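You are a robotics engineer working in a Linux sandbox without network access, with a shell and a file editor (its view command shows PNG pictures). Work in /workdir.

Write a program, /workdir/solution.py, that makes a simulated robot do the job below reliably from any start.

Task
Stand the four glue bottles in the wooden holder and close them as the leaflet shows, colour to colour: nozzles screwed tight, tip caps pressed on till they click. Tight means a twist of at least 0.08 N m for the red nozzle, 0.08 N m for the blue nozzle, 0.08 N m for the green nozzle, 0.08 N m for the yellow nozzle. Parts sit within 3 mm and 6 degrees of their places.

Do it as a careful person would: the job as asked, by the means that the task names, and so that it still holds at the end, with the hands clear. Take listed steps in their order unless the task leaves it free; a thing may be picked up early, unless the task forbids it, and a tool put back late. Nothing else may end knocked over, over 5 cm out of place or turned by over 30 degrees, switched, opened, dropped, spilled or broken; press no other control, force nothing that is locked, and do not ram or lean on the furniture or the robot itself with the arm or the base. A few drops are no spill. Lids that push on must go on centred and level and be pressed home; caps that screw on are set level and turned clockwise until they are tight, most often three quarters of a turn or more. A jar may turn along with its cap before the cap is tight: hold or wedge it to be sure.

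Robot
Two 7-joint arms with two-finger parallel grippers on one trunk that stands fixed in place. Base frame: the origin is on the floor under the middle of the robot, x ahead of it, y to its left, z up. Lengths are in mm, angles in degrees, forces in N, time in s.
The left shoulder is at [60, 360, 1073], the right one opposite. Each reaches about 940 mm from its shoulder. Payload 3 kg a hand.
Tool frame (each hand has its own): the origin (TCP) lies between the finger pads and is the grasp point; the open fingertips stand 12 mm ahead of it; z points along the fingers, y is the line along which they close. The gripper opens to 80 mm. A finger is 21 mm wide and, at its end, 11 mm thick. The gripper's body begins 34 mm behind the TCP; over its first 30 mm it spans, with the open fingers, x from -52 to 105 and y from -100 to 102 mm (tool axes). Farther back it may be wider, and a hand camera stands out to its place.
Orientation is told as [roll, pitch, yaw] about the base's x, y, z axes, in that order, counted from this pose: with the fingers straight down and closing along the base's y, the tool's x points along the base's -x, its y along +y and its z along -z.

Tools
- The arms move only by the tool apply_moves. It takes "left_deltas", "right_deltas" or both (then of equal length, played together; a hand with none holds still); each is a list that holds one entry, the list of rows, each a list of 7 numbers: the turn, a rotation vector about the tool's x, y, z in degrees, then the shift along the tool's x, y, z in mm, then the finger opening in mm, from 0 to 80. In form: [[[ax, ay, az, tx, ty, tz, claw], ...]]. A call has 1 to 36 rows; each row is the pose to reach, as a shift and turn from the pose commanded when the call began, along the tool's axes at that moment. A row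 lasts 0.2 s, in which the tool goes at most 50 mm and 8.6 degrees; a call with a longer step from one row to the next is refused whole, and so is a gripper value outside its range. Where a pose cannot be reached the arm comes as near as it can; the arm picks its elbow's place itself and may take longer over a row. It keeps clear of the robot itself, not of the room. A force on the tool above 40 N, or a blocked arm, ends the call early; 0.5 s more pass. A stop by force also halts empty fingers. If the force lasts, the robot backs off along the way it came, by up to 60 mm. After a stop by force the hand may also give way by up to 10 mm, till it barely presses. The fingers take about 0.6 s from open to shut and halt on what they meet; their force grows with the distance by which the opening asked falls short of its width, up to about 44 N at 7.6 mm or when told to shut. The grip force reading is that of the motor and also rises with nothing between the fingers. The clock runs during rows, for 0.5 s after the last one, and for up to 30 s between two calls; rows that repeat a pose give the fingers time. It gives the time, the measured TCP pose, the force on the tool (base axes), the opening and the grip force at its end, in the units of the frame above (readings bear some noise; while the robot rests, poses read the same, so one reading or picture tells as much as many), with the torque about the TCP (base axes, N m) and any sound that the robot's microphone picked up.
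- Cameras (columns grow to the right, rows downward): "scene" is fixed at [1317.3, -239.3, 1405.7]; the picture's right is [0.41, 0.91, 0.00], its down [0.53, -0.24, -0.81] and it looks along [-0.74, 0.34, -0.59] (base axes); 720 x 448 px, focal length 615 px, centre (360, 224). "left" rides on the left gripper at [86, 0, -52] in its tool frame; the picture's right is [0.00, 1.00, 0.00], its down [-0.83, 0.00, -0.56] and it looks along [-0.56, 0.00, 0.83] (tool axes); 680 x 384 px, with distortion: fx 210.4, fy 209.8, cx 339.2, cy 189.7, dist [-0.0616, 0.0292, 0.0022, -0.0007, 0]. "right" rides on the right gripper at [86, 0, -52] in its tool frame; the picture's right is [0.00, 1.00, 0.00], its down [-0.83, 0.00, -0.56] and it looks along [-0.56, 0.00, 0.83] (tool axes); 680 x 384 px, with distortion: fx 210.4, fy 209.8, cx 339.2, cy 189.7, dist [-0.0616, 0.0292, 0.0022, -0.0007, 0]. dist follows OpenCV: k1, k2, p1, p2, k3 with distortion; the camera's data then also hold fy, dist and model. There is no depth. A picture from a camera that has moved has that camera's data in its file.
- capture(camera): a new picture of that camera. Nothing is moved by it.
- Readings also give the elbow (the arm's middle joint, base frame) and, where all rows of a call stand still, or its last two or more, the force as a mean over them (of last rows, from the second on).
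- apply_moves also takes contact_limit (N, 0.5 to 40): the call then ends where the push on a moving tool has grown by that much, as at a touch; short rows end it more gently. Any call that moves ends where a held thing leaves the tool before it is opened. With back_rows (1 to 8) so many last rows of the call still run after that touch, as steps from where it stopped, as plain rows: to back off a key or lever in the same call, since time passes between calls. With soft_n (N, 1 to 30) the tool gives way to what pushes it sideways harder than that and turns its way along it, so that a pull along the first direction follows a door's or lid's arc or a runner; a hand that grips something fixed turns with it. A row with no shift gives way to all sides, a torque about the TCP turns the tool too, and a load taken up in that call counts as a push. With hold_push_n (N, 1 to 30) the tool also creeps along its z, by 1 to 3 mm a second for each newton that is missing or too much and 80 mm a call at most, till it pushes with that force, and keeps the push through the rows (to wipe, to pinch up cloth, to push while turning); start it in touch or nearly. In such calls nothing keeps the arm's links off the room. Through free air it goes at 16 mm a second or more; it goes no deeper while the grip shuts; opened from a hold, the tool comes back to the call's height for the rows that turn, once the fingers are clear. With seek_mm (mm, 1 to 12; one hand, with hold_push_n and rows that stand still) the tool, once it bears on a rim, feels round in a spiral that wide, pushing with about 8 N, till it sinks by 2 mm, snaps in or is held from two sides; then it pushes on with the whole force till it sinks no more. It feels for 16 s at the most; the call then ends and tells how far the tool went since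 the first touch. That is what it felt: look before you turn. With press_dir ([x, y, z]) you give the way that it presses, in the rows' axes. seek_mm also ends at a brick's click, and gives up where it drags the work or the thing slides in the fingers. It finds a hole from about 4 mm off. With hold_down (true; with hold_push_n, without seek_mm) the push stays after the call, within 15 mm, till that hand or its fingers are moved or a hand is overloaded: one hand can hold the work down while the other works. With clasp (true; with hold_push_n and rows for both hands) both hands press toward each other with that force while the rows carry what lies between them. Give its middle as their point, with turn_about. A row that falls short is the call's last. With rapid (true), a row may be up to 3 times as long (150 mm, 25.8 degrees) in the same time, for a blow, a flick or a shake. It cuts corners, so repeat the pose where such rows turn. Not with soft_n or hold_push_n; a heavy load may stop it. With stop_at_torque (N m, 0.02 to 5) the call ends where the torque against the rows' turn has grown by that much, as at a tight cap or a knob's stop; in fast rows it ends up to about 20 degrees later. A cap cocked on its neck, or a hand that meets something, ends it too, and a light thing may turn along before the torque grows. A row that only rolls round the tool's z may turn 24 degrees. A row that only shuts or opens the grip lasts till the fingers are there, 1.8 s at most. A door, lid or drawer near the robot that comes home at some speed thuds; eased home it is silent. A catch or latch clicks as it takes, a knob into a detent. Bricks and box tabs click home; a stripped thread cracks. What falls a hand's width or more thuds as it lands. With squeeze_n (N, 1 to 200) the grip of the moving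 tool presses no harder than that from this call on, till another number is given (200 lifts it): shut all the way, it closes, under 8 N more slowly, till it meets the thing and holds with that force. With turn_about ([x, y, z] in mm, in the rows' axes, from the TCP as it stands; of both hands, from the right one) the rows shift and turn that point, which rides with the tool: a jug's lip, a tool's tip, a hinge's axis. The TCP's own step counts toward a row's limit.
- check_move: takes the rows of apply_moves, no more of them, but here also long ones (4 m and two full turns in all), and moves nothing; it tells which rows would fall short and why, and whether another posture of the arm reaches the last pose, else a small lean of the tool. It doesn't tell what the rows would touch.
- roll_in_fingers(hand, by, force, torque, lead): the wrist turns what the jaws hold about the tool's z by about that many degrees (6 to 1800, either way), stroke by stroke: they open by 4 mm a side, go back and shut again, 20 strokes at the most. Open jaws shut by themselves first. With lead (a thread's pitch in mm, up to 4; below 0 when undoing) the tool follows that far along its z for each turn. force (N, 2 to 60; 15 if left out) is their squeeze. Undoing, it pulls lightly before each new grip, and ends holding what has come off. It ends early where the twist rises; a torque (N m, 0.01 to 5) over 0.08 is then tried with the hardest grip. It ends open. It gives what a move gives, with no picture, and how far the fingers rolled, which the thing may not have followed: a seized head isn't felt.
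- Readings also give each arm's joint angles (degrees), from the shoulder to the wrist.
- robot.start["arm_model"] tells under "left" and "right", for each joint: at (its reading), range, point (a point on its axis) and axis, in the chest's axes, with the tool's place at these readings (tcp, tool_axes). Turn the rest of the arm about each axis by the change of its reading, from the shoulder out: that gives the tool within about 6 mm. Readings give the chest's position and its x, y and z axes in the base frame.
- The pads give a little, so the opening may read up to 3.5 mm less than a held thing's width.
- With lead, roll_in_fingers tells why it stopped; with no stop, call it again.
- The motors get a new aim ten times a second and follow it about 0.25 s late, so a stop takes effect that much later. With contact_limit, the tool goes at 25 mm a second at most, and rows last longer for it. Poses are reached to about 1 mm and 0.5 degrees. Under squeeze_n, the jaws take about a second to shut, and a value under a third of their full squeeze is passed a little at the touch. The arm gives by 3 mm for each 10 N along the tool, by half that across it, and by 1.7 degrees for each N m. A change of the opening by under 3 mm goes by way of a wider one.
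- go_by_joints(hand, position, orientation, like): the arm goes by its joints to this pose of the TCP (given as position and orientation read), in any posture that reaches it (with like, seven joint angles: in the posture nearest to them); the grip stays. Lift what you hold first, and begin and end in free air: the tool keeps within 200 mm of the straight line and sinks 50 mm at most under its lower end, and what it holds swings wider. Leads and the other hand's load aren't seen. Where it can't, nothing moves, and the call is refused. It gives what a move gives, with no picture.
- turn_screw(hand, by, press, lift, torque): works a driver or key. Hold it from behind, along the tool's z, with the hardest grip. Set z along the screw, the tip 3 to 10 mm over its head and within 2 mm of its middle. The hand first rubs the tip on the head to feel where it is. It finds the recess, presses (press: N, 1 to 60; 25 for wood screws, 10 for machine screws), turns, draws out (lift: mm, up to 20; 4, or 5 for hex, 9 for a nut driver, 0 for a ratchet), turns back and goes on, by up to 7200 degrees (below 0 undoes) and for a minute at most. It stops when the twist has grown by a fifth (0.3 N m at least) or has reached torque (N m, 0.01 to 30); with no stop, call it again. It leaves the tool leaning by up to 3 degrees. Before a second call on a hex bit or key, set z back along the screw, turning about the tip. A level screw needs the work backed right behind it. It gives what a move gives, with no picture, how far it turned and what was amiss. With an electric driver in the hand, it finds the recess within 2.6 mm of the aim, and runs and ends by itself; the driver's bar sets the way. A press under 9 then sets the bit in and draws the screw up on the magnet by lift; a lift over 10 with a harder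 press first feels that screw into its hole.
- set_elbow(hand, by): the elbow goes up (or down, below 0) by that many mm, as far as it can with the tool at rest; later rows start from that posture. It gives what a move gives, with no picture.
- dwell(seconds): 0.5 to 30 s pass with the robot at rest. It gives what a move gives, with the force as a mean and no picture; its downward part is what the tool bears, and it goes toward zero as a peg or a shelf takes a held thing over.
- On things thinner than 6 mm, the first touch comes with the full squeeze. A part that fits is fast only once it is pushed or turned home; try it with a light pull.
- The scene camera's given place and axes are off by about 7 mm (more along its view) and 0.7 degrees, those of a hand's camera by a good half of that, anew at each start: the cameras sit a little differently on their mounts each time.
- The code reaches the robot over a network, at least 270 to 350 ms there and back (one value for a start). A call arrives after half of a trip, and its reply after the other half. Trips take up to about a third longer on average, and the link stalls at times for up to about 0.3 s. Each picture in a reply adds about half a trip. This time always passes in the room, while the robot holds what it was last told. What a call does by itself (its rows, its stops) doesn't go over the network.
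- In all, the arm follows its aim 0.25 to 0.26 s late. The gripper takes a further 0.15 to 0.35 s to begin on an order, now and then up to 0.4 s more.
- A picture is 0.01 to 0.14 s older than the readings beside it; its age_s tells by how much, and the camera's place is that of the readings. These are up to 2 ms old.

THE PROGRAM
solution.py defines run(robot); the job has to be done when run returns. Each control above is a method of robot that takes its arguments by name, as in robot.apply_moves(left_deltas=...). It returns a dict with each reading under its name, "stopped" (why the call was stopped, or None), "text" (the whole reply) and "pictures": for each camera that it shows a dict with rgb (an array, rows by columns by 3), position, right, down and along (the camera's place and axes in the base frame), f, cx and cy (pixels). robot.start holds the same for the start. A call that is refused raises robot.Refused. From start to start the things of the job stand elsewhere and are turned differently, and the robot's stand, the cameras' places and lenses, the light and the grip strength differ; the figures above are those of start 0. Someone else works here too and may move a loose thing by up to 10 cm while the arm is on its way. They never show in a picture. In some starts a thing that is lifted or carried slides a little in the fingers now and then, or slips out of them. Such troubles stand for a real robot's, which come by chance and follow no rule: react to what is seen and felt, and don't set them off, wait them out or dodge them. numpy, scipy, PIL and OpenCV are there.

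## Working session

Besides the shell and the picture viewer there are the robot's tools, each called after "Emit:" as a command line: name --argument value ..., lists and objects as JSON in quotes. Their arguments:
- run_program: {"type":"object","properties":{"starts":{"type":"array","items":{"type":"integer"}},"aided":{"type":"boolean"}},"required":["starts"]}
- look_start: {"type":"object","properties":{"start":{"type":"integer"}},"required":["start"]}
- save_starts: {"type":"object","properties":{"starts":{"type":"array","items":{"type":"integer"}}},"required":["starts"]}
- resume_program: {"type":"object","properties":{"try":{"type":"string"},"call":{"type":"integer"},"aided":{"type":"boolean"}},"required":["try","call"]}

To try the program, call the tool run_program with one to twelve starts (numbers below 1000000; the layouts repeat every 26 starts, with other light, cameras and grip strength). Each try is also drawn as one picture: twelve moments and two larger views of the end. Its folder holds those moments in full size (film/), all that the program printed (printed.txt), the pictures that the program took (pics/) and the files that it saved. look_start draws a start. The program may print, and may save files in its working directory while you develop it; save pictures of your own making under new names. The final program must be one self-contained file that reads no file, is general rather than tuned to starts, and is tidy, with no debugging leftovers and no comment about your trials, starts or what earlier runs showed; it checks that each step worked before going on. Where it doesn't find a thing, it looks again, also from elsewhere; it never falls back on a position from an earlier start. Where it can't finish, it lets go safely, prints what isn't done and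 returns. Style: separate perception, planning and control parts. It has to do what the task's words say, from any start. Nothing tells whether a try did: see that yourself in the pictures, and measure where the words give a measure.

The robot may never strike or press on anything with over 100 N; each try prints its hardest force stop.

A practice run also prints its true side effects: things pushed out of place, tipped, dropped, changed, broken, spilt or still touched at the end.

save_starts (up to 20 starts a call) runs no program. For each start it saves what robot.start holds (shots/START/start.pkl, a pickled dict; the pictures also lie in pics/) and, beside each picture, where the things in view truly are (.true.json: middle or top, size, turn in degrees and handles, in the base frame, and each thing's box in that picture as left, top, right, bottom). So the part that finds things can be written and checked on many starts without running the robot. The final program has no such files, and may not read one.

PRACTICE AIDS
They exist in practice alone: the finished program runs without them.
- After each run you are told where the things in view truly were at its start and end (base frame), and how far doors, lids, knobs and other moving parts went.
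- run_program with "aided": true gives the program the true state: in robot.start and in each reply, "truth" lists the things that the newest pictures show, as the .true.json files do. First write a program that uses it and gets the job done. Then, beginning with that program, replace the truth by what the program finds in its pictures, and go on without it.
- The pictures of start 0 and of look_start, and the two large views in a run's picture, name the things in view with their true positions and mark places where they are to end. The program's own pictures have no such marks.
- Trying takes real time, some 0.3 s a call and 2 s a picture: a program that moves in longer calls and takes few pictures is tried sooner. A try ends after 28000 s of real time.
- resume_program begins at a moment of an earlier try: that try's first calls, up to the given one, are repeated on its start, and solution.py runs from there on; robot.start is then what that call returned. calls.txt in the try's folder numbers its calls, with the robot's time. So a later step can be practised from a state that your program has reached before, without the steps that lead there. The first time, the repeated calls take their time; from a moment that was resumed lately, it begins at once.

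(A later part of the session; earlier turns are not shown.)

```bash
cd /workdir && cat src/m_skills.py
```

```text
# ======================================================================================================================
# Control: the skills
# ======================================================================================================================

SQUEEZE = {BOTTLE: 30.0, NOZZLE: 30.0, CAP: 200.0}
SEATED = {BOTTLE: 9.0, NOZZLE: 2.5, CAP: 6.0}
TOUCH = 5.0
TIGHT_TWIST = 0.15
LOOK_HEIGHT = 45.0
NUDGES = ((0, 0), (0, 0), (1, 0), (-1, 0), (0, 1), (0, -1))
# Places in the holder's frame round which a lost part is looked for.
SEARCH_PLACES = ((0, 0), (-130, -110), (130, -110), (130, 130), (-130, 130), (330, -80), (330, 120))


@dataclass
class Load:
    """A part between the fingers: its frame in the tool's, and the grasp that took it."""
    arm: Arm
    part: Part
    held: Frame
    grasp: Grasp

    @property
    def gripped(self):
        return self.grasp.width - 5.0 < self.arm.opening < self.grasp.width + 4.0

    @property
    def frame(self):
        return self.arm.tool @ self.held


class Worker:
    """Both arms at work in the scene. The first of them works, while the other rests out of its way."""

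    def __init__(self, robot):
        self.arms = [Arm(robot, hand) for hand in HANDS]
        self.scene = self.move = self.load = None

    # ---- getting about

    def take_turn(self, arm):
        if arm is not self.arms[0]:
            self.park(self.arms[0])
            self.arms.reverse()

    def park(self, arm):
        if self.scene:
            self.travel(arm, arm.chain.rest)
        else:
            arm.swing(arm.chain.rest)

    def travel(self, arm, goal):
        load = [self.load.held(solid.corners) for solid in self.load.part.shape.solids] if self.load else []
        above, *others = route(self.scene, arm.chain, arm.pose, goal, load)
        if above.p[2] > arm.pose.p[2] + 1:
            arm.go(above)
        for pose in others:
            arm.swing(pose)
        if others[-1].p[2] > goal.p[2] or abs(arm.opening - arm.claw) > 3 and not self.load:
            arm.go(goal)

    # ---- looking

    def survey(self):
        """Finds the holder, the cameras' mounts and everything on the table."""
        views = [arm.first_view for arm in self.arms]
        holder = self.first_sight(views)
        self.park(self.arms[1])
        for arm in list(self.arms):
            self.take_turn(arm)
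            for pose in survey_poses(arm.chain, holder):
                with suppress(Trouble):
                    arm.swing(pose)
                    views.append(arm.look())
        holder = calibrate(views)
        if holder is None:
            raise Trouble("the holder does not show from close by")
        self.scene = Scene(holder, views)

    def first_sight(self, views):
        """A rough pose of the holder, from the pictures at hand or else from new ones high over the table."""
        spotted = list(filter(None, map(spot_holder, views)))
        for arm, ahead, yaw in itertools.product(list(self.arms), (450.0, 620.0), (0.0, -90.0)):
            if spotted:
                break
            self.park(self.arms[1])
            self.take_turn(arm)
            arm.swing(HandPose(arm.chain.shoulder * (1, 0.2, 1) + (ahead, 0.0, 40.0), arm.chain.sense * yaw))
            spotted = list(filter(None, [spot_holder(arm.look())]))
        if not spotted:
            raise Trouble("the holder is nowhere to be seen")
        return max(spotted, key=lambda found: found[1].agreement)[0]

    def look_round(self, point, count):
        """Pictures of a place from several sides."""
        arm = min(self.arms, key=lambda arm: np.linalg.norm(arm.chain.shoulder - point) - 60 * (arm is self.arms[0]))
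        self.take_turn(arm)
        arm.claw, views = 80.0, []
        for pose in itertools.islice(viewing_poses(self.scene, arm.chain, point), count):
            self.travel(arm, pose)
            views.append(arm.look())
        return views

    def seek(self, part):
        """Finds a part whose place is not known: where it was last, then all round the holder."""
        scene = self.scene
        places = [] if part.last_place is None else [part.last_place]
        for place in places + [scene.holder.frame((x, y, 0.0)) for x, y in SEARCH_PLACES]:
            views = self.look_round(place, 4)
            found = views and (scene.find_on_seat(part, views) or scene.find(part, views, place, 280.0, fallen=True))
            scene.follow_moved(views)
            if found:
                scene.map_surroundings()
                return
        raise Trouble(f"the {part} is nowhere to be seen")

    def inspect(self):
        """A last look at the closed bottles. A cap that does not show on its nozzle counts as not done."""
        views = self.look_round(self.scene.holder.frame.p, 2)
        for part in self.scene.parts.values():
            if views and part.shape is CAP and part.done and not self.scene.measure_stack(part, views):
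                part.forget()

    # ---- taking and setting down

    def take(self, part, aside):
        """Picks the part up, after a look from just above it. Gives the seats that the grasp was chosen for."""
        for _ in range(4):
            self.move = move = Planner(self.scene, part).next_move(self.arms, aside)
            if move is None:
                raise Trouble(f"there is no way to grasp the {part}")
            self.take_turn(move.arm)
            move.arm.claw = move.grasp.opening
            self.travel(move.arm, move.grasp.pose.shifted(LOOK_HEIGHT * UP))
            view, before = move.arm.look(), part.frame
            confirmed = self.scene.confirm(part, view)
            if not confirmed and not self.scene.find(part, [view], before.p, 130.0):
                part.forget()
                raise Trouble(f"the {part} is not where it was seen")
            self.scene.follow_moved([view])
            grasp = Planner(self.scene, part).adjusted(move, before) if confirmed else None
            if grasp:
                self.grip(move.arm, part, grasp)
                return move.seats
        raise Trouble(f"the {part} does not stay where it was seen")

    def grip(self, arm, part, grasp):
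        """From just above the part: down round it, shut the fingers, and lift."""
        arm.settle(grasp.pose.shifted((LOOK_HEIGHT - 8) * UP), 1.2)
        if arm.lower(grasp.pose.p[2], 3.0, TOUCH) and arm.tool.p[2] > grasp.pose.p[2] + 2.5:
            raise Trouble(f"the hand met something over the {part}")
        held = arm.tool.inverse @ part.frame
        arm.jaws(0.0, squeeze_n=SQUEEZE[part.shape])
        off_centre = held((0.0, 0.0, held.inverse.p[2]))[1]
        self.load = Load(arm, part, held.shifted((0.0, -off_centre, 0.0)), grasp)
        part.forget()
        if not self.load.gripped:
            raise Trouble(f"the fingers did not close on the {part}")
        arm.rise(20.0, step=8.0)

    def offer(self, seats, rim):
        """Carries the load to just over one of the seats, rim mm higher, and measures how it sits in the hand."""
        load, arm = self.load, self.load.arm
        for _ in range(3):
            planner = Planner(self.scene, load.part)
            _, seat, pose = planner.placing(arm.chain, load.held, load.grasp.opening, seats, arm.pose.yaw)
            if seat is None:
                raise Trouble(f"the {load.part} cannot be set down as it is held")
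            hover = pose.shifted((rim + 16.0) * UP)
            if np.linalg.norm((arm.commanded.inverse @ hover.frame).change) < 25:
                arm.go(hover, step=8.0)
            else:
                self.travel(arm, hover)
            view = arm.look()
            held = self.scene.in_hand(load.part, load.held, view) if load.gripped else None
            if held is None:
                raise Trouble(f"the {load.part} is not properly between the fingers")
            slid, load.held = (load.held.inverse @ held).change, held
            if np.linalg.norm(slid[3:5]) < 5 and np.linalg.norm(slid[:3]) < 8:
                return view, seat
        raise Trouble(f"the {load.part} keeps moving in the fingers")

    def pose_for(self, seat):
        """The hand's pose, nearest to its present one, that puts the load on the seat."""
        load, here = self.load, self.load.arm.pose
        return min(placings(load.part.shape, load.held, seat), key=lambda pose: abs(wrap(pose.yaw - here.yaw)))

    def set_on(self):
        """Sets the load on its seat and keeps hold of it."""
        load, arm, part, scene = self.load, self.load.arm, self.load.part, self.scene
        depth, arm.sounds = RIM[part.shape] - SET[part.shape], ""
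        for nudge in NUDGES:
            view, _ = self.offer([scene.seat(part, SET)], depth)
            seat = scene.measure_seat(part, view)
            if seat is None:
                raise Trouble(f"the seat of the {part} is not as expected")
            pose = self.pose_for(seat).shifted(1.2 * np.array([*nudge, 0.0]))
            arm.settle(pose.shifted((depth + 4.0) * UP), 0.5)
            stopped = arm.lower(pose.p[2] - 4.0, 1.5, TOUCH)
            if not load.gripped:
                raise Trouble(f"the {part} left the fingers")
            if "snap" in arm.sounds or stopped and load.frame.p[2] - seat.p[2] < SEATED[part.shape]:
                part.frame, part.placed = seat, True
                return
            arm.rise(max(pose.p[2] + depth + 16.0 - arm.tool.p[2], 2.0), step=6.0)
        raise Trouble(f"the {part} does not go onto its seat")

    def put_down(self, seats):
        """Puts the load on one of these places on the table."""
        load, arm = self.load, self.load.arm
        _, seat = self.offer(seats, 0.0)
        pose = self.pose_for(seat)
        arm.go(pose.shifted(6.0 * UP), step=8.0)
        if not arm.lower(pose.p[2] - 8.0, 1.5, TOUCH):
            raise Trouble(f"the {load.part} did not meet the table")
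        load.part.frame = seat if seat.lean < 45 else pose.frame @ load.held
        self.let_go()

    def let_go(self):
        load, self.load, self.move = self.load, None, None
        load.arm.jaws(load.grasp.opening)
        load.arm.rise(LOOK_HEIGHT, step=10.0)

    # ---- closing

    def come_above(self, part, height, opening):
        """Brings an upright hand over a part on its seat. Gives the arm and its pose at this height of the part."""
        choice = Planner(self.scene, part).from_above(self.arms, part.frame((0.0, 0.0, height)), opening)
        if not choice:
            raise Trouble(f"no hand reaches the {part} from straight above")
        arm, pose = choice
        self.take_turn(arm)
        arm.claw = max(opening, 40.0)
        self.travel(arm, pose.at_height(part.frame.p[2] + GRIP_HEIGHT[part.shape] + LOOK_HEIGHT))
        self.check_seated(arm, part)
        return arm, HandPose(part.frame((0.0, 0.0, height)), pose.yaw)

    def check_seated(self, arm, part):
        if not self.scene.measure_stack(part, [arm.look()]):
            part.forget()
            raise Trouble(f"the {part} does not show on its seat")

    def screw_tight(self, nozzle):
        """Turns a nozzle that sits on its neck until the twist says that it is tight."""
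        opening = float(round(NOZZLE.size[0] + GRIP_GAP))
        arm, pose = self.come_above(nozzle, GRIP_HEIGHT[NOZZLE], opening)
        arm.settle(pose.shifted(20.0 * UP), 0.6)
        if arm.lower(pose.p[2], 3.0, TOUCH):
            raise Trouble(f"the fingers met something beside the {nozzle}")
        stop = arm.roll(1100.0, force=20.0, torque=TIGHT_TWIST, lead=THREAD_LEAD)
        arm.jaws(opening)
        arm.rise(LOOK_HEIGHT)
        self.check_seated(arm, nozzle)
        if "torque" not in stop or self.scene.proud(nozzle) > 2.0:
            raise Trouble(f"the {nozzle} did not come tight")

    def press_held(self):
        """Presses the cap that the fingers hold onto its nozzle. Tells whether it clicked."""
        arm = self.load.arm
        for force in (14.0, 20.0):
            if "snap" not in arm.sounds:
                arm.lower(arm.tool.p[2] - 12.0, 1.0, force)
        return "snap" in arm.sounds

    def press_from_above(self, cap):
        """Presses a cap that sits on its nozzle home with the shut fingertips."""
        arm, pose = self.come_above(cap, CAP.size[2] + FINGERTIP, 0.0)
        arm.jaws(0.0, squeeze_n=15.0)
        arm.settle(pose.shifted(5.0 * UP), 0.8)
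        arm.lower(pose.p[2] - 14.0, 1.0, 22.0)
        arm.rise(LOOK_HEIGHT - 15.0)
        arm.jaws(40.0)
        self.check_seated(arm, cap)
        if self.scene.proud(cap) > 2.0:
            raise Trouble(f"the {cap} did not go home")

    # ---- whole steps

    def carry(self, part):
        """Takes the part to its seat or, where no grasp does for that, to a better place on the table."""
        seats = self.take(part, aside=False)
        if self.scene.on_table(seats[0]):
            self.put_down(seats)
            return
        self.set_on()
        clicked = part.shape is CAP and self.press_held()
        self.let_go()
        if part.shape is not NOZZLE:
            self.check_seated(self.arms[0], part)
        part.done = clicked

    def assemble(self, part):
        """Brings one part from wherever it is to its finished state."""
        if part.frame is None:
            self.seek(part)
        for _ in range(4):
            if not part.placed:
                self.carry(part)
        if not part.placed:
            raise Trouble(f"no grasp on the {part} does for its seat")
        if part.shape is NOZZLE:
            self.screw_tight(part)
        if part.shape is CAP and not part.done:
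            self.press_from_above(part)
        part.done = True

    def move_aside(self, part):
        """Takes a part from a place that the full holder would wall in, and puts it where there is room."""
        self.put_down(self.take(part, aside=True))

    # ---- after a trouble

    def recover(self):
        """Notes the grasp that failed, frees the hand without dropping what it holds, and lifts it clear."""
        arm, load = self.arms[0], self.load
        if self.move:
            self.move.part.failed_grasps.append(self.move.grasp.pose)
            self.move = None
        arm.wait()
        for rescue in (self.stand_on_table, self.lower_to_table):
            if self.load and load.gripped and not load.part.placed:
                with suppress(Trouble):
                    rescue()
        with suppress(Trouble):
            if not self.load:
                arm.rise(LOOK_HEIGHT, step=10.0)
                return
            if not load.part.placed:
                load.part.forget(load.frame(load.part.shape.middle))
            self.let_go()

    def stand_on_table(self):
        self.load.arm.rise(20.0, step=8.0)
        self.put_down(Planner(self.scene, self.load.part).free_seats())

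    def lower_to_table(self):
        """Lowers the load, however it is held, until it touches: over a free place if the arm gets there."""
        load, arm = self.load, self.load.arm
        for spot in Planner(self.scene, load.part).free_spots():
            above = HandPose(spot + (load.part.shape.size[2] + 30.0) * UP, arm.pose.yaw)
            if Planner(self.scene, load.part).pose_cost(arm.chain, above.at_height(spot[2] + 25.0), 80.0) < np.inf:
                with suppress(Trouble):
                    self.travel(arm, above)
                break
        if load.gripped:
            arm.lower(self.scene.table + FINGERTIP, 2.0, TOUCH)

    def draw_back(self):
        """Lets go of whatever is still held, and takes the working hand away from the table."""
        with suppress(Trouble):
            if self.load:
                self.recover()
            self.park(self.arms[0])
```

```bash
cd /workdir && for s in 25 1; do echo "=== $s"; grep -n "inspect" -A 28 runs/023_start$s/log.txt | cut -c1-220; done
```

```text
=== 25
349:#316 > inspect t=867.2
350-#319    look right [614.1  59.9 949.3] q [36. 39.  1. 77. -1. 74.  0.]
351-#322    look right [614.8  60.  930.1] q [  34.   30.    4.  100.   -6.   40. -166.]
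352-#322    refit red bottle F[519.2  60.4 747.9]y90l0.0 1.2 0.0 -> fit F[519.1  60.3 747.9]y89l0.0 a0.78 n80 TRUE 520 61 748 y90 t0 
353-#322    refit red nozzle F[519.1  60.3 844.6]y89l0.0 0.5 3.0 -> fit F[518.9  60.4 844.6]y89l0.0 a0.91 n67 TRUE 520 61 844 y118 t0 
354-#322    refit red tip cap F[518.9  60.4 859.7]y89l0.0 0.5 3.0 -> fit F[519.1  60.2 859.6]y89l0.0 a0.65 n54 TRUE 520 61 859 y-28 t0 
355-#322    refit blue bottle F[582.8  59.8 747.9]y90l0.0 1.2 0.0 -> fit F[583.   59.6 747.9]y88l0.0 a0.81 n112 TRUE 583 60 748 y-91 t0 
356-#322    refit blue nozzle F[583.   59.6 844.3]y88l0.0 0.5 3.0 -> fit F[583.2  59.8 844.7]y88l0.0 a0.94 n67 TRUE 583 60 844 y-83 t0 
357-#322    refit blue tip cap F[583.2  59.8 859.3]y88l0.0 0.5 3.0 -> fit F[582.9  59.7 858.8]y88l0.0 a0.61 n57 TRUE 583 60 859 y64 t0 
358-#322    refit green bottle F[646.3  60.2 747.9]y91l0.0 1.2 0.0 -> fit F[646.4  60.  747.9]y90l0.0 a0.76 n109 TRUE 647 60 748 y90 t0 
359-#322    refit green nozzle F[646.4  60.  845.1]y90l0.0 0.5 3.0 -> fit F[646.7  60.  844.6]y90l0.0 a0.92 n66 TRUE 647 60 844 y52 t0 
360-#322    refit green tip cap F[646.7  60.  859.1]y90l0.0 0.5 3.0 -> fit F[646.6  59.9 858.5]y90l0.0 a0.54 n56 TRUE 647 60 859 y-140 t0 
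361-#322    refit yellow bottle F[710.3  60.2 747.9]y91l0.0 1.2 0.0 -> fit F[710.1  60.4 747.9]y90l0.0 a0.82 n93 TRUE 710 61 748 y-90 t0 
362-#322    refit yellow nozzle F[710.1  60.4 843.9]y90l0.0 0.5 3.0 -> fit F[710.3  60.3 844.1]y90l0.0 a0.96 n69 TRUE 710 61 844 y-123 t0 
363-#322    refit yellow tip cap F[710.3  60.3 859.2]y90l0.0 0.5 3.0 -> fit F[710.4  60.1 859.4]y90l0.0 a0.35 n84 TRUE 710 61 859 y69 t0 
364-#322 > seek yellow tip cap t=879.5
365-#325    look right [676.7  38.5 949.7] q [34. 50. -2. 59.  1. 81. -0.]
366-#328    look right [709.9  60.5 930.4] q [  31.   44.    3.   77.   -6.   50. -167.]
367-#331    look right [710.   60.5 970.2] q [ 36.  52.  -0.  55. -10.  75. -80.]
368-#334    look right [710.6  60.4 939.8] q [31. 54. -2. 55. 12. 74. 74.]
369-#334    refit yellow bottle F[710.1  60.4 747.9]y90l0.0 1.2 0.0 -> fit F[710.2  60.6 747.9]y89l0.0 a0.77 n236 TRUE 710 61 748 y-90 t0 
370-#334    refit yellow nozzle F[710.2  60.6 844.1]y89l0.0 0.5 3.0 -> fit F[710.2  60.6 844.9]y89l0.0 a0.98 n132 TRUE 710 61 844 y-123 t0 
371-#334    refit yellow tip cap F[710.2  60.6 860.9]y89l0.0 0.5 3.0 -> fit F[710.   60.4 859.3]y89l0.0 a0.63 n115 TRUE 710 61 859 y69 t0 
372-#334    find_on_seat yellow tip cap -> False TRUE 710 61 859 y69 t0 [1.1s]
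373-#334    refit yellow tip cap F[864.2  69.8 739.9]y23l0.0 4.0 0.0 0.0 -> fit F[867.5  71.4 739.9]y23l0.0 a0.34 n111 TRUE 710 61 859 y69 t0 
374-#334    refit yellow tip cap F[698.7  22.6 781. ]y-42l70.6 4.0 6.0 12.0 -> fit F[700.4  22.  769.8]y-39l69.2 a0.56 n18 TRUE 710 61 859 y69 t0 
375-#334    refit yellow tip cap F[707.3  20.6 801.1]y-53l161.9 4.0 6.0 12.0 -> fit F[709.8  18.4 797.3]y-61l151.6 a0.35 n93 TRUE 710 61 859 y69 t0 
376-#334    refit yellow tip cap F[715.8  21.7 790.2]y85l91.9 4.0 6.0 12.0 -> fit F[720.6  20.2 782.2]y80l90.9 a0.54 n87 TRUE 710 61 859 y69 t0 
377-#334    refit yellow tip cap F[697.6  21.1 791.5]y-112l112.6 4.0 6.0 12.0 -> fit F[703.7  19.6 784.5]y-118l118.3 a0.24 n38 TRUE 710 61 859 y69 t0 
=== 1
343:#307 > inspect t=860.8
344-#310    look left [653.7  -3.6 950.3] q [31. 40.  1. 77. -0. 74.  0.]
345-#313    look left [653.7  -3.6 930.5] q [  30.   30.    2.  101.   -5.   40. -166.]
346-#313    refit red bottle F[586.2  64.4 748.3]y45l0.0 1.2 0.0 -> fit F[585.5  64.4 748.3]y47l0.0 a0.68 n92 TRUE 585 64 748 y-134 t0 
347-#313    refit red nozzle F[585.5  64.4 844.6]y47l0.0 0.5 3.0 -> fit F[585.9  64.2 846.1]y47l0.0 a0.93 n71 TRUE 585 64 844 y151 t0 
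348-#313    refit red tip cap F[585.9  64.2 860.8]y47l0.0 0.5 3.0 -> fit F[585.5  63.9 860.2]y47l0.0 a0.54 n57 TRUE 585 64 859 y156 t0 
349-#313    refit blue bottle F[631.4  18.  748.3]y46l0.0 1.2 0.0 -> fit F[631.2  19.1 748.3]y47l0.0 a0.69 n114 TRUE 631 19 748 y46 t0 
350-#313    refit blue nozzle F[631.2  19.1 844.6]y47l0.0 0.5 3.0 -> fit F[631.8  18.8 846.7]y47l0.0 a0.90 n70 TRUE 631 19 844 y2 t0 
351-#313    refit blue tip cap F[631.8  18.8 861.6]y47l0.0 0.5 3.0 -> fit F[631.9  18.7 861. ]y47l0.0 a0.55 n56 TRUE 631 19 859 y114 t0 
352-#313    refit green bottle F[677.1 -25.8 748.3]y44l0.0 1.2 0.0 -> fit F[676.6 -25.8 748.3]y45l0.0 a0.70 n115 TRUE 677 -26 748 y-136 t0 
353-#313    refit green nozzle F[676.6 -25.8 845. ]y45l0.0 0.5 3.0 -> fit F[676.6 -25.7 846.6]y45l0.0 a0.83 n70 TRUE 677 -26 844 y126 t0 
354-#313    refit green tip cap F[676.6 -25.7 860.3]y45l0.0 0.5 3.0 -> fit F[676.4 -25.8 860.2]y45l0.0 a0.65 n54 TRUE 677 -26 859 y158 t0 
355-#313    refit yellow bottle F[721.8 -71.1 748.3]y48l0.0 1.2 0.0 -> fit F[721.8 -71.4 748.3]y47l0.0 a0.70 n100 TRUE 722 -71 748 y-133 t0 
356-#313    refit yellow nozzle F[721.8 -71.4 844.1]y47l0.0 0.5 3.0 -> fit F[721.6 -71.1 845.9]y47l0.0 a0.94 n68 TRUE 722 -71 844 y121 t0 
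357-#313    refit yellow tip cap F[721.6 -71.1 860.4]y47l0.0 0.5 3.0 -> fit F[721.4 -71.2 860.2]y47l0.0 a0.37 n60 TRUE 722 -71 859 y-57 t0 
358-#313 > seek yellow tip cap t=873.0
359-#318    look right [721.3 -71.2 950.5] q [23. 46.  1. 66. -1. 78.  0.]
360-#321    look right [721.9 -71.2 930.5] q [  21.   34.    4.   94.   -5.   43. -166.]
361-#324    look right [721.8 -71.1 970.4] q [ 26.  38.   0.  79. -11.  66. -78.]
362-#327    look right [721.7 -71.2 940.8] q [23. 40. -2. 79. 12. 64. 72.]
363-#327    refit yellow bottle F[721.8 -71.4 748.3]y47l0.0 1.2 0.0 -> fit F[721.9 -71.4 748.3]y46l0.0 a0.79 n206 TRUE 722 -71 748 y-133 t0 
364-#327    refit yellow nozzle F[721.9 -71.4 845.9]y46l0.0 0.5 3.0 -> fit F[721.8 -71.4 845.2]y46l0.0 a0.98 n128 TRUE 722 -71 844 y121 t0 
365-#327    refit yellow tip cap F[721.8 -71.4 861.2]y46l0.0 0.5 3.0 -> fit F[721.6 -71.4 859.5]y46l0.0 a0.62 n107 TRUE 722 -71 859 y-57 t0 
366-#327    find_on_seat yellow tip cap -> False TRUE 722 -71 859 y-57 t0 [1.1s]
367-#327    refit yellow tip cap F[ 865.9 -173.9  740.3]y-63l0.0 4.0 0.0 0.0 -> fit F[ 861.9 -171.2  740.3]y-63l0.0 a0.25 n125 TRUE 722 -71 859 y-57 t0 
368-#327    refit yellow tip cap F[ 704.4 -106.8  781.1]y86l67.6 4.0 6.0 12.0 -> fit F[ 702.6 -105.7  780.6]y84l68.9 a0.35 n26 TRUE 722 -71 859 y-57 t0 
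369-#327    refit yellow tip cap F[690.9 -89.7 783.6]y-90l75.6 4.0 6.0 12.0 -> fit F[691.3 -89.  779.1]y-124l84.8 a0.60 n52 TRUE 722 -71 859 y-57 t0 
370-#327    refit yellow tip cap F[ 697.1 -100.   798.7]y-180l160.8 4.0 6.0 12.0 -> fit F[696.8 -97.6 796.2]y-172l152.3 a0.28 n58 TRUE 722 -71 859 y-57 t0 
371-#327    refit yellow tip cap F[ 698.7 -108.4  784.2]y56l76.8 4.0 6.0 12.0 -> fit F[ 699.9 -107.2  779.2]y72l60.4 a0.23 n70 TRUE 722 -71 859 y-57 t0 
```

```bash
cd /workdir && grep -v "look \|settle\|jaws" runs/023_start21/log.txt | cut -c1-230 | sed -n 14,130p
```

```text
#26    refit red nozzle F[683.   43.5 740. ]y-16l0.0 4.0 0.0 0.0 -> fit F[683.5  43.4 740. ]y-16l0.0 a0.71 n708 TRUE 684 43 740 y120 t0 
#26    find red nozzle [653.9 -74.1 740. ] 480.0 -> True TRUE 684 43 740 y120 t0 [1.2s]
#26    refit blue nozzle F[569.9  91.  740. ]y-0l0.0 4.0 0.0 0.0 -> fit F[570.5  90.8 740. ]y-0l0.0 a0.56 n643 TRUE 571 91 740 y50 t0 
#26    find blue nozzle [653.9 -74.1 740. ] 480.0 -> True TRUE 571 91 740 y50 t0 [1.0s]
#26    refit green nozzle F[ 488.7 -159.5  740. ]y-7l0.0 4.0 0.0 0.0 -> fit F[ 489.1 -159.7  740. ]y-7l0.0 a0.70 n490 TRUE 489 -159 740 y-22 t0 
#26    find green nozzle [653.9 -74.1 740. ] 480.0 -> True TRUE 489 -159 740 y-22 t0 [1.1s]
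#26    refit yellow nozzle F[642.3 162.8 740. ]y-1l0.0 4.0 0.0 0.0 -> fit F[643.1 162.6 740. ]y-1l0.0 a0.71 n664 TRUE 643 162 740 y-86 t0 
#26    find yellow nozzle [653.9 -74.1 740. ] 480.0 -> True TRUE 643 162 740 y-86 t0 [1.4s]
#26    refit red tip cap F[548.3 -57.7 740. ]y-8l0.0 4.0 0.0 0.0 -> fit F[548.6 -58.  740. ]y-8l0.0 a0.74 n279 TRUE 549 -58 740 y85 t0 
#26    find red tip cap [653.9 -74.1 740. ] 480.0 -> True TRUE 549 -58 740 y85 t0 [1.4s]
#26    refit blue tip cap F[774.7 -83.2 740. ]y29l0.0 4.0 0.0 0.0 -> fit F[774.6 -83.1 740. ]y29l0.0 a0.66 n318 TRUE 775 -83 740 y-56 t0 
#26    find blue tip cap [653.9 -74.1 740. ] 480.0 -> True TRUE 775 -83 740 y-56 t0 [1.3s]
#26    refit green tip cap F[734.6 -26.4 740. ]y-1l0.0 4.0 0.0 0.0 -> fit F[733.8 -27.2 740. ]y-1l0.0 a0.69 n354 TRUE 734 -27 740 y-148 t0 
#26    find green tip cap [653.9 -74.1 740. ] 480.0 -> True TRUE 734 -27 740 y-148 t0 [1.4s]
#26    refit yellow tip cap F[ 584.4 -253.8  740. ]y5l0.0 4.0 0.0 0.0 -> fit F[ 584.  -254.2  740. ]y5l0.0 a0.82 n397 TRUE 584 -254 740 y130 t0 
#26    find yellow tip cap [653.9 -74.1 740. ] 480.0 -> True TRUE 584 -254 740 y130 t0 [1.4s]
#26    carrying -> M 0.2 right GH[683.5  43.4 756.5]y210t0.0w29 seat None  
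#26    carrying -> M 0.1 right GH[570.5  90.8 756.5]y135t0.0w29 seat None  
#26    carrying -> M 0.4 left GH[ 489.1 -159.7  756.5]y0t0.0w29 seat None  
#26    carrying -> M 0.4 right GH[643.1 162.6 756.5]y195t7.5w29 seat None  
#26    carrying -> M 3.5 left GH[548.6 -58.  757.4]y225t45.0w16 seat None  
#26    carrying -> M 5.0 right GH[774.6 -83.1 756. ]y220t-7.5w16 seat None  [10.9s]
#26    carrying -> M 1.4 right GH[733.8 -27.2 756. ]y210t-7.5w16 seat None  
#26    carrying -> M 0.3 right GH[ 584.  -254.2  756. ]y180t-7.5w16 seat None  
#26    carrying -> M 1.2 right GH[774.6 -83.1 756. ]y45t-7.5w16 seat None  
#26 > move_aside blue tip cap t=43.5
#26    carrying -> M 1.9 right GH[774.6 -83.1 756. ]y45t-7.5w16 seat F[ 579.8 -178.7  740. ]y-45l0.0  [1.1s]
#29    refit blue tip cap F[774.6 -83.1 740. ]y29l0.0 4.0 -> fit F[774.8 -83.5 740. ]y29l0.0 a1.00 n33 TRUE 775 -83 740 y-56 t0 
#29 > grip right blue tip cap GH[774.8 -83.5 756. ]y45t-7.5w16 t=80.1
#31    lower 756.0 3.0 5.0 -> False | [775.  -83.5 756.4] F[0.9 0.9 0. ] op31.5 gf0.2   
#33 > put_down t=88.4
#37    in_hand blue tip cap F[ 2.2  0.  16.2]y-164l172.6 -> F[ 1.3 -0.3 15.2]y-164l174.9 world F[664.3 103.3 757.7]y59l2.1 TRUE 664 103 758 y-27 t0 
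#39    lower 747.2 1.5 5.0 -> True | [663.7 103.6 755.8] F[-0.1  0.5  0.1] op15.9 gf31.8  stopped in row 7  
#41    carrying -> M 0.0 right GH[663.3 103.  756. ]y90t0.0w16 seat None  
#41 > assemble red bottle t=101.8
#41    carrying -> M 3.9 right GH[799.2   1.8 826. ]y80t-15.0w30 seat F[585.9  -6.3 748. ]y45l0.0  
#45    refit red bottle F[799.2   1.8 740. ]y80l0.0 4.0 -> fit F[800.1   1.8 740. ]y81l0.0 a0.70 n123 TRUE 799 2 740 y81 t0 
#45 > grip right red bottle GH[800.1   1.8 826. ]y81t-15.0w30 t=108.2
#47    lower 826.0 3.0 5.0 -> False | [800.2   1.3 825.6] F[-0.1 -0.1  0.5] op45.2 gf0.1   
#49 > set_on t=118.0
#53    in_hand red bottle F[21.6 -0.3 82.8]y180l165.1 -> F[22.3 -0.2 83.2]y180l164.9 world F[584.3  -6.2 793.5]y45l0.3 TRUE 584 -6 794 y45 t0 
#53    measure_seat red bottle -> F[585.5  -6.2 748. ]y45l0.0  
#57    lower 830.2 1.5 5.0 -> True | [585.1  -6.3 833.8] F[ 0.1  0.  -0.5] op29.2 gf31.9  stopped in row 25 
#60    refit red bottle F[585.5  -6.2 748. ]y45l0.0 1.2 0.0 -> fit F[585.   -6.5 748. ]y46l0.0 a0.68 n96 TRUE 585 -6 748 y45 t0 
#60 > assemble blue bottle t=139.6
#60    carrying -> M 1.0 right GH[467.8 -67.6 826. ]y-11t0.0w30 seat F[631.2 -51.5 748. ]y45l0.0  
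#64    refit blue bottle F[467.8 -67.6 740. ]y-11l0.0 4.0 -> fit F[467.6 -67.4 740. ]y-11l0.0 a0.81 n127 TRUE 468 -67 740 y169 t0 
#64 > grip right blue bottle GH[467.6 -67.4 826. ]y-11t0.0w30 t=146.4
#66    lower 826.0 3.0 5.0 -> False | [467.6 -67.6 826.3] F[ 0.1 -0.1 -0.5] op44.8 gf0.0   
#68 > set_on t=155.4
#72    in_hand blue bottle F[ 0.2 -0.2 86.3]y-180l179.9 -> F[-0.2  0.2 86.4]y-180l179.6 world F[633.4 -50.3 793.2]y45l0.3 TRUE 633 -50 794 y-135 t0 
#72    measure_seat blue bottle -> F[631.3 -51.4 748. ]y45l0.0  
#77    lower 830.4 1.5 5.0 -> True | [631.9 -51.9 834.1] F[ 0.3 -0.3 -1. ] op29.2 gf32.0  stopped in row 26 
#80    refit blue bottle F[631.3 -51.4 748. ]y45l0.0 1.2 0.0 -> fit F[632.  -51.6 748. ]y45l0.0 a0.63 n99 TRUE 632 -52 748 y-135 t0 
#80 > assemble green bottle t=178.1
#80    carrying -> M 3.4 right GH[857.7 -65.4 826. ]y168t30.0w30 seat F[676.5 -96.7 748. ]y45l0.0  
#84    refit green bottle F[857.7 -65.4 740. ]y-12l0.0 4.0 -> fit F[857.3 -65.7 740. ]y-14l0.0 a0.58 n101 TRUE 858 -66 740 y166 t0 
#84    refit green bottle F[934.   16.1 740. ]y72l0.0 4.0 0.0 0.0 -> fit F[939.9  17.8 740. ]y48l0.0 a0.07 n137 TRUE 858 -66 740 y166 t0 
#84    refit green bottle F[927.7  12.6 740. ]y40l0.0 4.0 0.0 0.0 -> fit F[924.8  12.5 740. ]y45l0.0 a0.06 n144 TRUE 858 -66 740 y166 t0 
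#84    refit green bottle F[949.5 -10.7 740. ]y115l0.0 4.0 0.0 0.0 -> fit F[952.1 -14.8 740. ]y121l0.0 a0.08 n182 TRUE 858 -66 740 y166 t0 
#84    refit green bottle F[944.  -16.1 740. ]y85l0.0 4.0 0.0 0.0 -> fit F[941.7 -21.6 740. ]y89l0.0 a0.17 n123 TRUE 858 -66 740 y166 t0 
#84    find green bottle [857.3 -65.7 740. ] 160.0 -> False TRUE 858 -66 740 y166 t0 
#84 > grip right green bottle GH[857.3 -65.7 826. ]y166t30.0w30 t=186.2
#86    lower 826.0 3.0 5.0 -> False | [857.1 -66.3 826. ] F[-0.3 -0.2  0.2] op45.2 gf0.1   
#88 > set_on t=195.5
#92    in_hand green bottle F[-42.8   0.3  74.6]y0l150.1 -> F[-43.1  -0.2  75.6]y-0l150.1 world F[676.6 -97.  792.2]y-135l0.2 TRUE 677 -97 793 y45 t0 [1.4s]
#92    measure_seat green bottle -> F[676.3 -96.9 748. ]y45l0.0  
#95    lower 831.1 1.5 5.0 -> True | [676.6 -96.8 834.4] F[0.  0.  0.1] op29.6 gf32.2  stopped in row 26 
#98    refit green bottle F[676.3 -96.9 748. ]y45l0.0 1.2 0.0 -> fit F[675.4 -97.6 748. ]y45l0.0 a0.66 n90 TRUE 676 -97 748 y45 t0 
#98 > assemble yellow bottle t=217.8
#98    carrying -> M 1.5 right GH[ 575.7 -103.2  826. ]y26t0.0w30 seat F[ 721.9 -141.9  748. ]y45l0.0  
#102    refit yellow bottle F[ 575.7 -103.2  740. ]y26l0.0 4.0 -> fit F[ 575.5 -103.5  740. ]y25l0.0 a0.82 n122 TRUE 576 -103 740 y26 t0 
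#102 > grip right yellow bottle GH[ 575.5 -103.5  826. ]y25t0.0w30 t=224.9
#104    lower 826.0 3.0 5.0 -> False | [ 574.9 -103.1  826. ] F[-0.2 -0.7 -1. ] op45.5 gf0.1   
#106 > set_on t=233.9
#110    in_hand yellow bottle F[-0.7  0.3 86. ]y-180l179.7 -> F[-0.8 -0.1 86.2]y-180l179.8 world F[ 721.8 -141.4  794.3]y45l0.1 TRUE 722 -141 795 y45 t0 
#110    measure_seat yellow bottle -> F[ 721.9 -142.2  748. ]y45l0.0  
#116    lower 830.2 1.5 5.0 -> True | [ 720.9 -142.6  833.9] F[-0.7 -0.8 -0.3] op29.1 gf31.9  stopped in row 26 
#119    refit yellow bottle F[ 721.9 -142.2  748. ]y45l0.0 1.2 0.0 -> fit F[ 721.2 -142.5  748. ]y45l0.0 a0.64 n99 TRUE 721 -142 748 y45 t0 
#119 > assemble red nozzle t=257.7
#119    carrying -> M 0.6 right GH[683.5  43.4 756.5]y210t0.0w29 seat F[585.   -6.5 850. ]y46l0.0  
#123    refit red nozzle F[683.5  43.4 740. ]y-16l0.0 4.0 -> fit F[682.8  43.  740. ]y-16l0.0 a0.95 n74 TRUE 684 43 740 y120 t0 
#123 > grip right red nozzle GH[682.8  43.  756.5]y210t0.0w29 t=267.0
#125    lower 756.5 3.0 5.0 -> False | [683.   43.3 757.1] F[-1.   0.2  0.6] op44.3 gf0.1   
#127 > set_on t=276.0
#131    in_hand red nozzle F[-0.3  0.  17.1]y46l179.9 -> F[ 0.2 -0.4 16.6]y46l179.7 world F[584.7  -5.4 871.3]y-30l0.4 TRUE 585 -6 871 y106 t0 
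#131    refit red bottle F[585.   -6.5 748. ]y46l0.0 1.2 0.0 -> fit F[585.   -5.9 748. ]y46l0.0 a0.61 n106 TRUE 585 -6 748 y45 t0 
#131    measure_seat red nozzle -> F[585.   -5.9 850. ]y46l0.0  
#133    lower 862.6 1.5 5.0 -> True | [585.3  -6.5 866.8] F[-0.2 -0.7 -0.3] op28.1 gf32.7  stopped in row 8  
#135 > screw_tight red nozzle t=289.3
#139    refit red bottle F[585.   -5.9 748. ]y46l0.0 1.2 0.0 -> fit F[585.9  -6.  748. ]y45l0.0 a0.76 n70 TRUE 585 -6 748 y45 t0 
#139    refit red nozzle F[585.9  -6.  850. ]y45l0.0 0.5 3.0 -> fit F[585.8  -5.8 850.1]y45l0.0 a0.89 n73 TRUE 585 -6 850 y105 t0 
#141    lower 866.6 3.0 5.0 -> False | [586.3  -6.  866.4] F[ 0.3 -0.1 -0.4] op44.2 gf0.1   
#142    roll text: {'stopped': 'the twist at the wrist rose to the torque asked for', 'time_s': 361.2, 'fingers rolled': 721.0, 'strokes': 7}
#142    roll 1100.0 -> the twist at the wrist rose to the torque asked for | [585.5  -7.  861.3] F[ 0.1 -0.1 -0.1] op44.2 gf0.0  the twist at the wrist rose to the torque asked for 
#145    refit red bottle F[585.9  -6.  748. ]y45l0.0 1.2 0.0 -> fit F[585.4  -5.9 748. ]y50l0.0 a0.70 n46 TRUE 586 -6 748 y47 t0 
#145    refit red nozzle F[585.4  -5.9 850.1]y50l0.0 0.5 3.0 -> fit F[586.4  -6.3 844. ]y50l0.0 a0.93 n72 TRUE 586 -6 844 y107 t0 
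#145 > assemble blue nozzle t=364.1
#145    carrying -> M 0.3 right GH[570.5  90.8 756.5]y135t0.0w29 seat F[632.  -51.6 850. ]y45l0.0  
#149    refit blue nozzle F[570.5  90.8 740. ]y-0l0.0 4.0 -> fit F[570.8  91.3 740. ]y-0l0.0 a0.86 n69 TRUE 571 91 740 y50 t0 
#149 > grip right blue nozzle GH[570.8  91.3 756.5]y135t0.0w29 t=371.4
#151    lower 756.5 3.0 5.0 -> False | [571.3  92.  756.6] F[ 0.   0.8 -0.1] op44.2 gf0.0   
#153 > set_on t=380.3
#157    in_hand blue nozzle F[ 0.1 -0.1 16.6]y-45l179.7 -> F[ 0.3 -0.4 16.2]y-45l179.6 world F[632.3 -50.9 870.4]y-0l0.3 TRUE 632 -51 870 y50 t0 
#157    refit blue bottle F[632.  -51.6 748. ]y45l0.0 1.2 0.0 -> fit F[632.2 -51.5 748. ]y45l0.0 a0.80 n130 TRUE 632 -52 748 y-135 t0 
#157    measure_seat blue nozzle -> F[632.2 -51.5 850. ]y45l0.0  
#159    lower 862.3 1.5 5.0 -> True | [632.  -51.4 866. ] F[-0.6  0.5 -0.2] op28.0 gf32.3  stopped in row 8  
#161 > screw_tight blue nozzle t=393.8
#165    refit blue bottle F[632.2 -51.5 748. ]y45l0.0 1.2 0.0 -> fit F[632.2 -51.6 748. ]y45l0.0 a0.85 n59 TRUE 632 -52 748 y-135 t0 
#165    refit blue nozzle F[632.2 -51.6 850. ]y45l0.0 0.5 3.0 -> fit F[632.3 -51.6 849.8]y45l0.0 a0.93 n72 TRUE 632 -52 850 y50 t0 
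#167    lower 866.3 3.0 5.0 -> False | [632.  -51.5 865.7] F[-0.1  0.5  0.4] op43.8 gf0.0   
#168    roll text: {'stopped': 'the twist at the wrist rose to the torque asked for', 'time_s': 464.5, 'fingers rolled': 714.0, 'strokes': 7}
#168    roll 1100.0 -> the twist at the wrist rose to the torque asked for | [630.9 -51.6 860.9] F[-0.8  0.4  0.2] op44.0 gf0.0  the twist at the wrist rose to the torque asked for 
#171    refit blue bottle F[632.2 -51.6 748. ]y45l0.0 1.2 0.0 -> fit F[631.3 -52.  748. ]y44l0.0 a0.78 n46 TRUE 631 -52 748 y-135 t0 
#171    refit blue nozzle F[631.3 -52.  849.8]y44l0.0 0.5 3.0 -> fit F[631.6 -51.5 843.4]y44l0.0 a0.88 n73 TRUE 631 -52 844 y50 t0 
#171 > assemble green nozzle t=467.4
#171    carrying -> M 0.6 left GH[ 489.1 -159.7  756.5]y0t0.0w29 seat F[675.4 -97.6 850. ]y45l0.0  
```

```bash
cd /workdir && grep -n "assemble yellow nozzle" -A 60 runs/023_start21/log.txt | cut -c1-250 | head -90
```

```text
222:#199 > assemble yellow nozzle t=575.9
223-#199    carrying -> M 1.1 right GH[643.1 162.6 756.5]y15t-7.5w29 seat F[ 721.2 -142.5  850. ]y45l0.0  [1.6s]
224-#204    look right [642.7 163.4 802. ] q [42. 60. -0. 67. -5. 47. 31.]
225-#204    refit yellow nozzle F[643.1 162.6 740. ]y-1l0.0 4.0 -> fit F[644.2 162.2 740. ]y-1l0.0 a0.95 n77 TRUE 643 162 740 y-86 t0 
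226-#204 > grip right yellow nozzle GH[644.2 162.2 756.5]y15t-7.5w29 t=588.9
227-#205    settle H[644.2 162.2 793.5]y15t-7.5 1.2 -> None | [644.1 161.8 792.8] F[-0.4  1.1  0.1] op44.0 gf0.1   
228-#206    lower 756.5 3.0 5.0 -> False | [643.9 162.4 757. ] F[-0.3 -0.3 -0.2] op44.0 gf0.1   
229-#207    jaws 0.0 -> None | [643.9 162.5 757. ] F[-0.2 -0.2  0. ] op27.5 gf31.9   
230-#208 > set_on t=597.5
231-#212    look right [ 719.8 -142.6  887. ] q [19. 34. -1. 99. -0. 39.  3.]
232-#212    in_hand yellow nozzle F[ 2.   0.  16.9]y-164l172.6 -> F[ 2.2 -0.3 16.7]y-164l172.0 world F[ 719.8 -142.9  870.2]y-0l0.8 TRUE 719 -143 870 y-86 t0 
233-#212    refit yellow bottle F[ 721.2 -142.5  748. ]y45l0.0 1.2 0.0 -> fit F[ 721.2 -142.6  748. ]y46l0.0 a0.58 n112 TRUE 721 -142 748 y45 t0 
234-#212    measure_seat yellow nozzle -> F[ 721.2 -142.6  850. ]y46l0.0  
235-#217    settle H[ 721.  -142.3  874.9]y376t-8.0 0.5 -> None | [ 720.8 -141.5  875.9] F[-0.8 -0.1 -0.5] op27.5 gf31.3   
236-#218    lower 862.9 1.5 5.0 -> False | [ 721.6 -142.   866.7] F[0.5 0.6 4.9] op27.5 gf31.4   
237-#221    look right [ 721.2 -141.7  886.1] q [ 19.  34.  -0. 100.  -0.  38.   3.]
238-#221    in_hand yellow nozzle F[ 2.2 -0.3 16.7]y-164l172.0 -> F[ 2.4 -0.3 16.6]y-164l171.7 world F[ 721.2 -142.   869.4]y0l0.4 TRUE 721 -142 869 y-86 t0 
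239-#221    refit yellow bottle F[ 721.2 -142.6  748. ]y46l0.0 1.2 0.0 -> fit F[ 719.6 -142.1  748. ]y46l0.0 a0.29 n106 TRUE 721 -142 768 y45 t0 
240-#221    measure_seat yellow nozzle -> None  
241-#221 PRINT Setback: the seat of the yellow nozzle is not as expected.
242-#221 > recover t=617.4
243-#223 > put_down t=621.0
244-#226    !! apply_moves t 626.6 None stopped in row 5 (right hand): the force on the tool passed its limit at 44 N (the readings are from after the stop); the commanded pose is now the measured one
245-#226 > lower_to_table t=626.6
246-#229    !! apply_moves t 632.8 None stopped in row 5 (right hand): the force on the tool passed its limit at 40 N (the readings are from after the stop); the commanded pose is now the measured one
247-#230    lower 752.0 2.0 5.0 -> True | [470.5 -66.8 852.6] F[-0.3 -0.2  0.5] op27.6 gf32.5  stopped in row 3  
248-#231    jaws 44.0 -> None | [470.6 -66.9 852.6] F[-0.8 -0.5  0.8] op43.6 gf0.3   
249-#232 > seek yellow nozzle t=637.5
250-#235    look right [470.1 -67.2 949.9] q [ 34.   7.   2. 127.  -0.  56.   1.]
251-#238    look right [470.6 -67.7 930.1] q [  26.    2.   10.  143.   -5.   25. -166.]
252-#241    look right [470.4 -67.8 970.6] q [ 28.   1.  10. 133. -14.  48. -73.]
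253-#243    look right [470.3 -68.3 940.3] q [ 26.   4.   7. 134.  13.  45.  68.]
254-#243    refit yellow bottle F[ 721.2 -142.6  748. ]y46l0.0 1.2 0.0 -> fit F[ 720.4 -144.7  748. ]y45l0.0 a0.09 n100 TRUE 477 -73 740 y92 t0 
255-#243    refit yellow nozzle F[ 721.2 -142.6  850. ]y46l0.0 0.5 3.0 -> fit F[ 721.2 -142.3  849. ]y46l0.0 a0.03 n29 TRUE 477 -73 842 y-57 t0 
256-#243    find_on_seat yellow nozzle -> False TRUE 477 -73 842 y-57 t0 
257-#243    refit yellow nozzle F[480.6 -65.4 740. ]y32l0.0 4.0 0.0 0.0 -> fit F[481.7 -65.8 740. ]y32l0.0 a0.16 n191 TRUE 477 -73 842 y-57 t0 
258-#243    refit yellow nozzle F[ 674.5 -160.8  792.1]y-179l126.7 4.0 6.0 12.0 -> fit F[ 675.2 -158.8  788.6]y-176l106.9 a0.26 n108 TRUE 477 -73 842 y-57 t0 
259-#243    refit yellow nozzle F[ 679.7 -170.2  785.9]y-40l101.1 4.0 6.0 12.0 -> fit F[ 686.6 -173.4  776.7]y-46l97.0 a0.43 n60 TRUE 477 -73 842 y-57 t0 
260-#243    refit yellow nozzle F[ 685.7 -166.3  789. ]y-5l113.9 4.0 6.0 12.0 -> fit F[ 686.6 -168.7  779.2]y29l92.7 a0.24 n111 TRUE 477 -73 842 y-57 t0 
261-#243    refit yellow nozzle F[ 682.6 -157.2  790.9]y102l106.4 4.0 6.0 12.0 -> fit F[ 689.8 -160.2  779.7]y149l89.5 a0.22 n120 TRUE 477 -73 842 y-57 t0 
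262-#243    refit yellow nozzle F[ 678.  -167.6  791.8]y-108l123.4 4.0 6.0 12.0 -> fit F[ 690.4 -175.1  769.3]y-28l81.3 a0.48 n54 TRUE 477 -73 842 y-57 t0 
263-#243    find yellow nozzle [470.1 -67.7 845.3] 280.0 -> True TRUE 477 -73 842 y-57 t0 [2.6s]
264-#243    refit red tip cap F[548.6 -58.  740. ]y-8l0.0 1.0 -> fit F[548.7 -58.  740. ]y-8l0.0 a0.68 n100 TRUE 549 -58 740 y85 t0 
265-#243    carrying -> M inf None None seat None  
266:#243 > assemble yellow nozzle t=657.0
267-#243    carrying -> M inf None None seat F[ 721.2 -142.6  850. ]y46l0.0  
268-#243    carrying -> M inf None None seat F[467.8 -67.6 740. ]y-45l0.0  
269-#243    carrying (7.5) -> M inf None None seat F[467.8 -67.6 740. ]y-45l0.0  [6.5s]
270-#243    carrying (7.5) -> M inf None None seat F[467.8 -67.6 740. ]y-45l0.0  
271-#243    carrying (7.5) -> M inf None None seat F[467.8 -67.6 740. ]y-45l0.0  [5.3s]
272-#243    carrying (7.5) -> M inf None None seat F[467.8 -67.6 740. ]y-45l0.0  [5.1s]
273-#243    carrying (7.5) -> M inf None None seat F[467.8 -67.6 740. ]y-45l0.0  [1.1s]
274-#243    carrying (7.5) -> M inf None None seat F[467.8 -67.6 740. ]y-45l0.0  [3.4s]
275-#243    carrying (7.5) -> M inf None None seat F[467.8 -67.6 740. ]y-45l0.0  [7.3s]
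276-#243    carrying (7.5) -> M inf None None seat F[467.8 -67.6 740. ]y-45l0.0  [5.0s]
277-#243    carrying (7.5) -> M inf None None seat F[467.8 -67.6 740. ]y-45l0.0  [6.5s]
278-#243    carrying (7.5) -> M inf None None seat F[467.8 -67.6 740. ]y-45l0.0  [8.1s]
279-#243    carrying (7.5) -> M inf None None seat F[467.8 -67.6 740. ]y-45l0.0  [6.1s]
280-#243    carrying (7.5) -> M inf None None seat F[467.8 -67.6 740. ]y-45l0.0  [5.2s]
281-#243    carrying (7.5) -> M inf None None seat F[467.8 -67.6 740. ]y-45l0.0  [3.3s]
282-#243    carrying (7.5) -> M inf None None seat F[467.8 -67.6 740. ]y-45l0.0  [6.3s]
283-#243    carrying (7.5) -> M inf None None seat F[467.8 -67.6 740. ]y-45l0.0  [8.2s]
284-#243    carrying (7.5) -> M inf None None seat F[467.8 -67.6 740. ]y-45l0.0  [5.6s]
285-#243    carrying (7.5) -> M inf None None seat F[467.8 -67.6 740. ]y-45l0.0  [6.3s]
286-#243    carrying (7.5) -> M inf None None seat F[467.8 -67.6 740. ]y-45l0.0  
287-#243    carrying (7.5) -> M inf None None seat F[467.8 -67.6 740. ]y-45l0.0  [1.7s]
288-#243    carrying (7.5) -> M inf None None seat F[467.8 -67.6 740. ]y-45l0.0  [3.2s]
289-#243    carrying (7.5) -> M inf None None seat F[467.8 -67.6 740. ]y-45l0.0  
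290-#243    carrying (7.5) -> M inf None None seat F[467.8 -67.6 740. ]y-45l0.0  
291-#243    carrying (7.5) -> M inf None None seat F[467.8 -67.6 740. ]y-45l0.0  [8.0s]
292-#243    carrying (7.5) -> M inf None None seat F[467.8 -67.6 740. ]y-45l0.0  [5.0s]
293-#243    carrying (7.5) -> M inf None None seat F[467.8 -67.6 740. ]y-45l0.0  [6.6s]
294-#243    carrying (7.5) -> M inf None None seat F[467.8 -67.6 740. ]y-45l0.0  [8.0s]
295-#243    carrying (7.5) -> M inf None None seat F[467.8 -67.6 740. ]y-45l0.0  [8.5s]
296-#243    carrying (7.5) -> M inf None None seat F[467.8 -67.6 740. ]y-45l0.0  [8.2s]
297-#243    carrying (7.5) -> M inf None None seat F[467.8 -67.6 740. ]y-45l0.0  [5.3s]
298-#243    carrying (7.5) -> M inf None None seat F[467.8 -67.6 740. ]y-45l0.0  [7.2s]
299-#243    carrying (7.5) -> M inf None None seat F[467.8 -67.6 740. ]y-45l0.0  [9.2s]
300-#243    carrying (7.5) -> M inf None None seat F[467.8 -67.6 740. ]y-45l0.0  [6.9s]
301-#243    carrying (7.5) -> M inf None None seat F[467.8 -67.6 740. ]y-45l0.0  [5.3s]
302-#243    carrying (7.5) -> M inf None None seat F[467.8 -67.6 740. ]y-45l0.0  
303-#243    carrying (7.5) -> M inf None None seat F[467.8 -67.6 740. ]y-45l0.0  [1.7s]
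304-#243    carrying (7.5) -> M inf None None seat F[467.8 -67.6 740. ]y-45l0.0  [3.4s]
305-#243    carrying (7.5) -> M inf None None seat F[467.8 -67.6 740. ]y-45l0.0  
306-#243    carrying (7.5) -> M inf None None seat F[467.8 -67.6 740. ]y-45l0.0  
307-#243    carrying (7.5) -> M inf None None seat F[467.8 -67.6 740. ]y-45l0.0  [9.0s]
308-#243    carrying (7.5) -> M inf None None seat F[467.8 -67.6 740. ]y-45l0.0  [5.0s]
309-#243    carrying (7.5) -> M inf None None seat F[467.8 -67.6 740. ]y-45l0.0  [5.7s]
310-#243    carrying (7.5) -> M inf None None seat F[467.8 -67.6 740. ]y-45l0.0  [6.4s]
311-#243    carrying (7.5) -> M inf None None seat F[467.8 -67.6 740. ]y-45l0.0  [7.2s]
```

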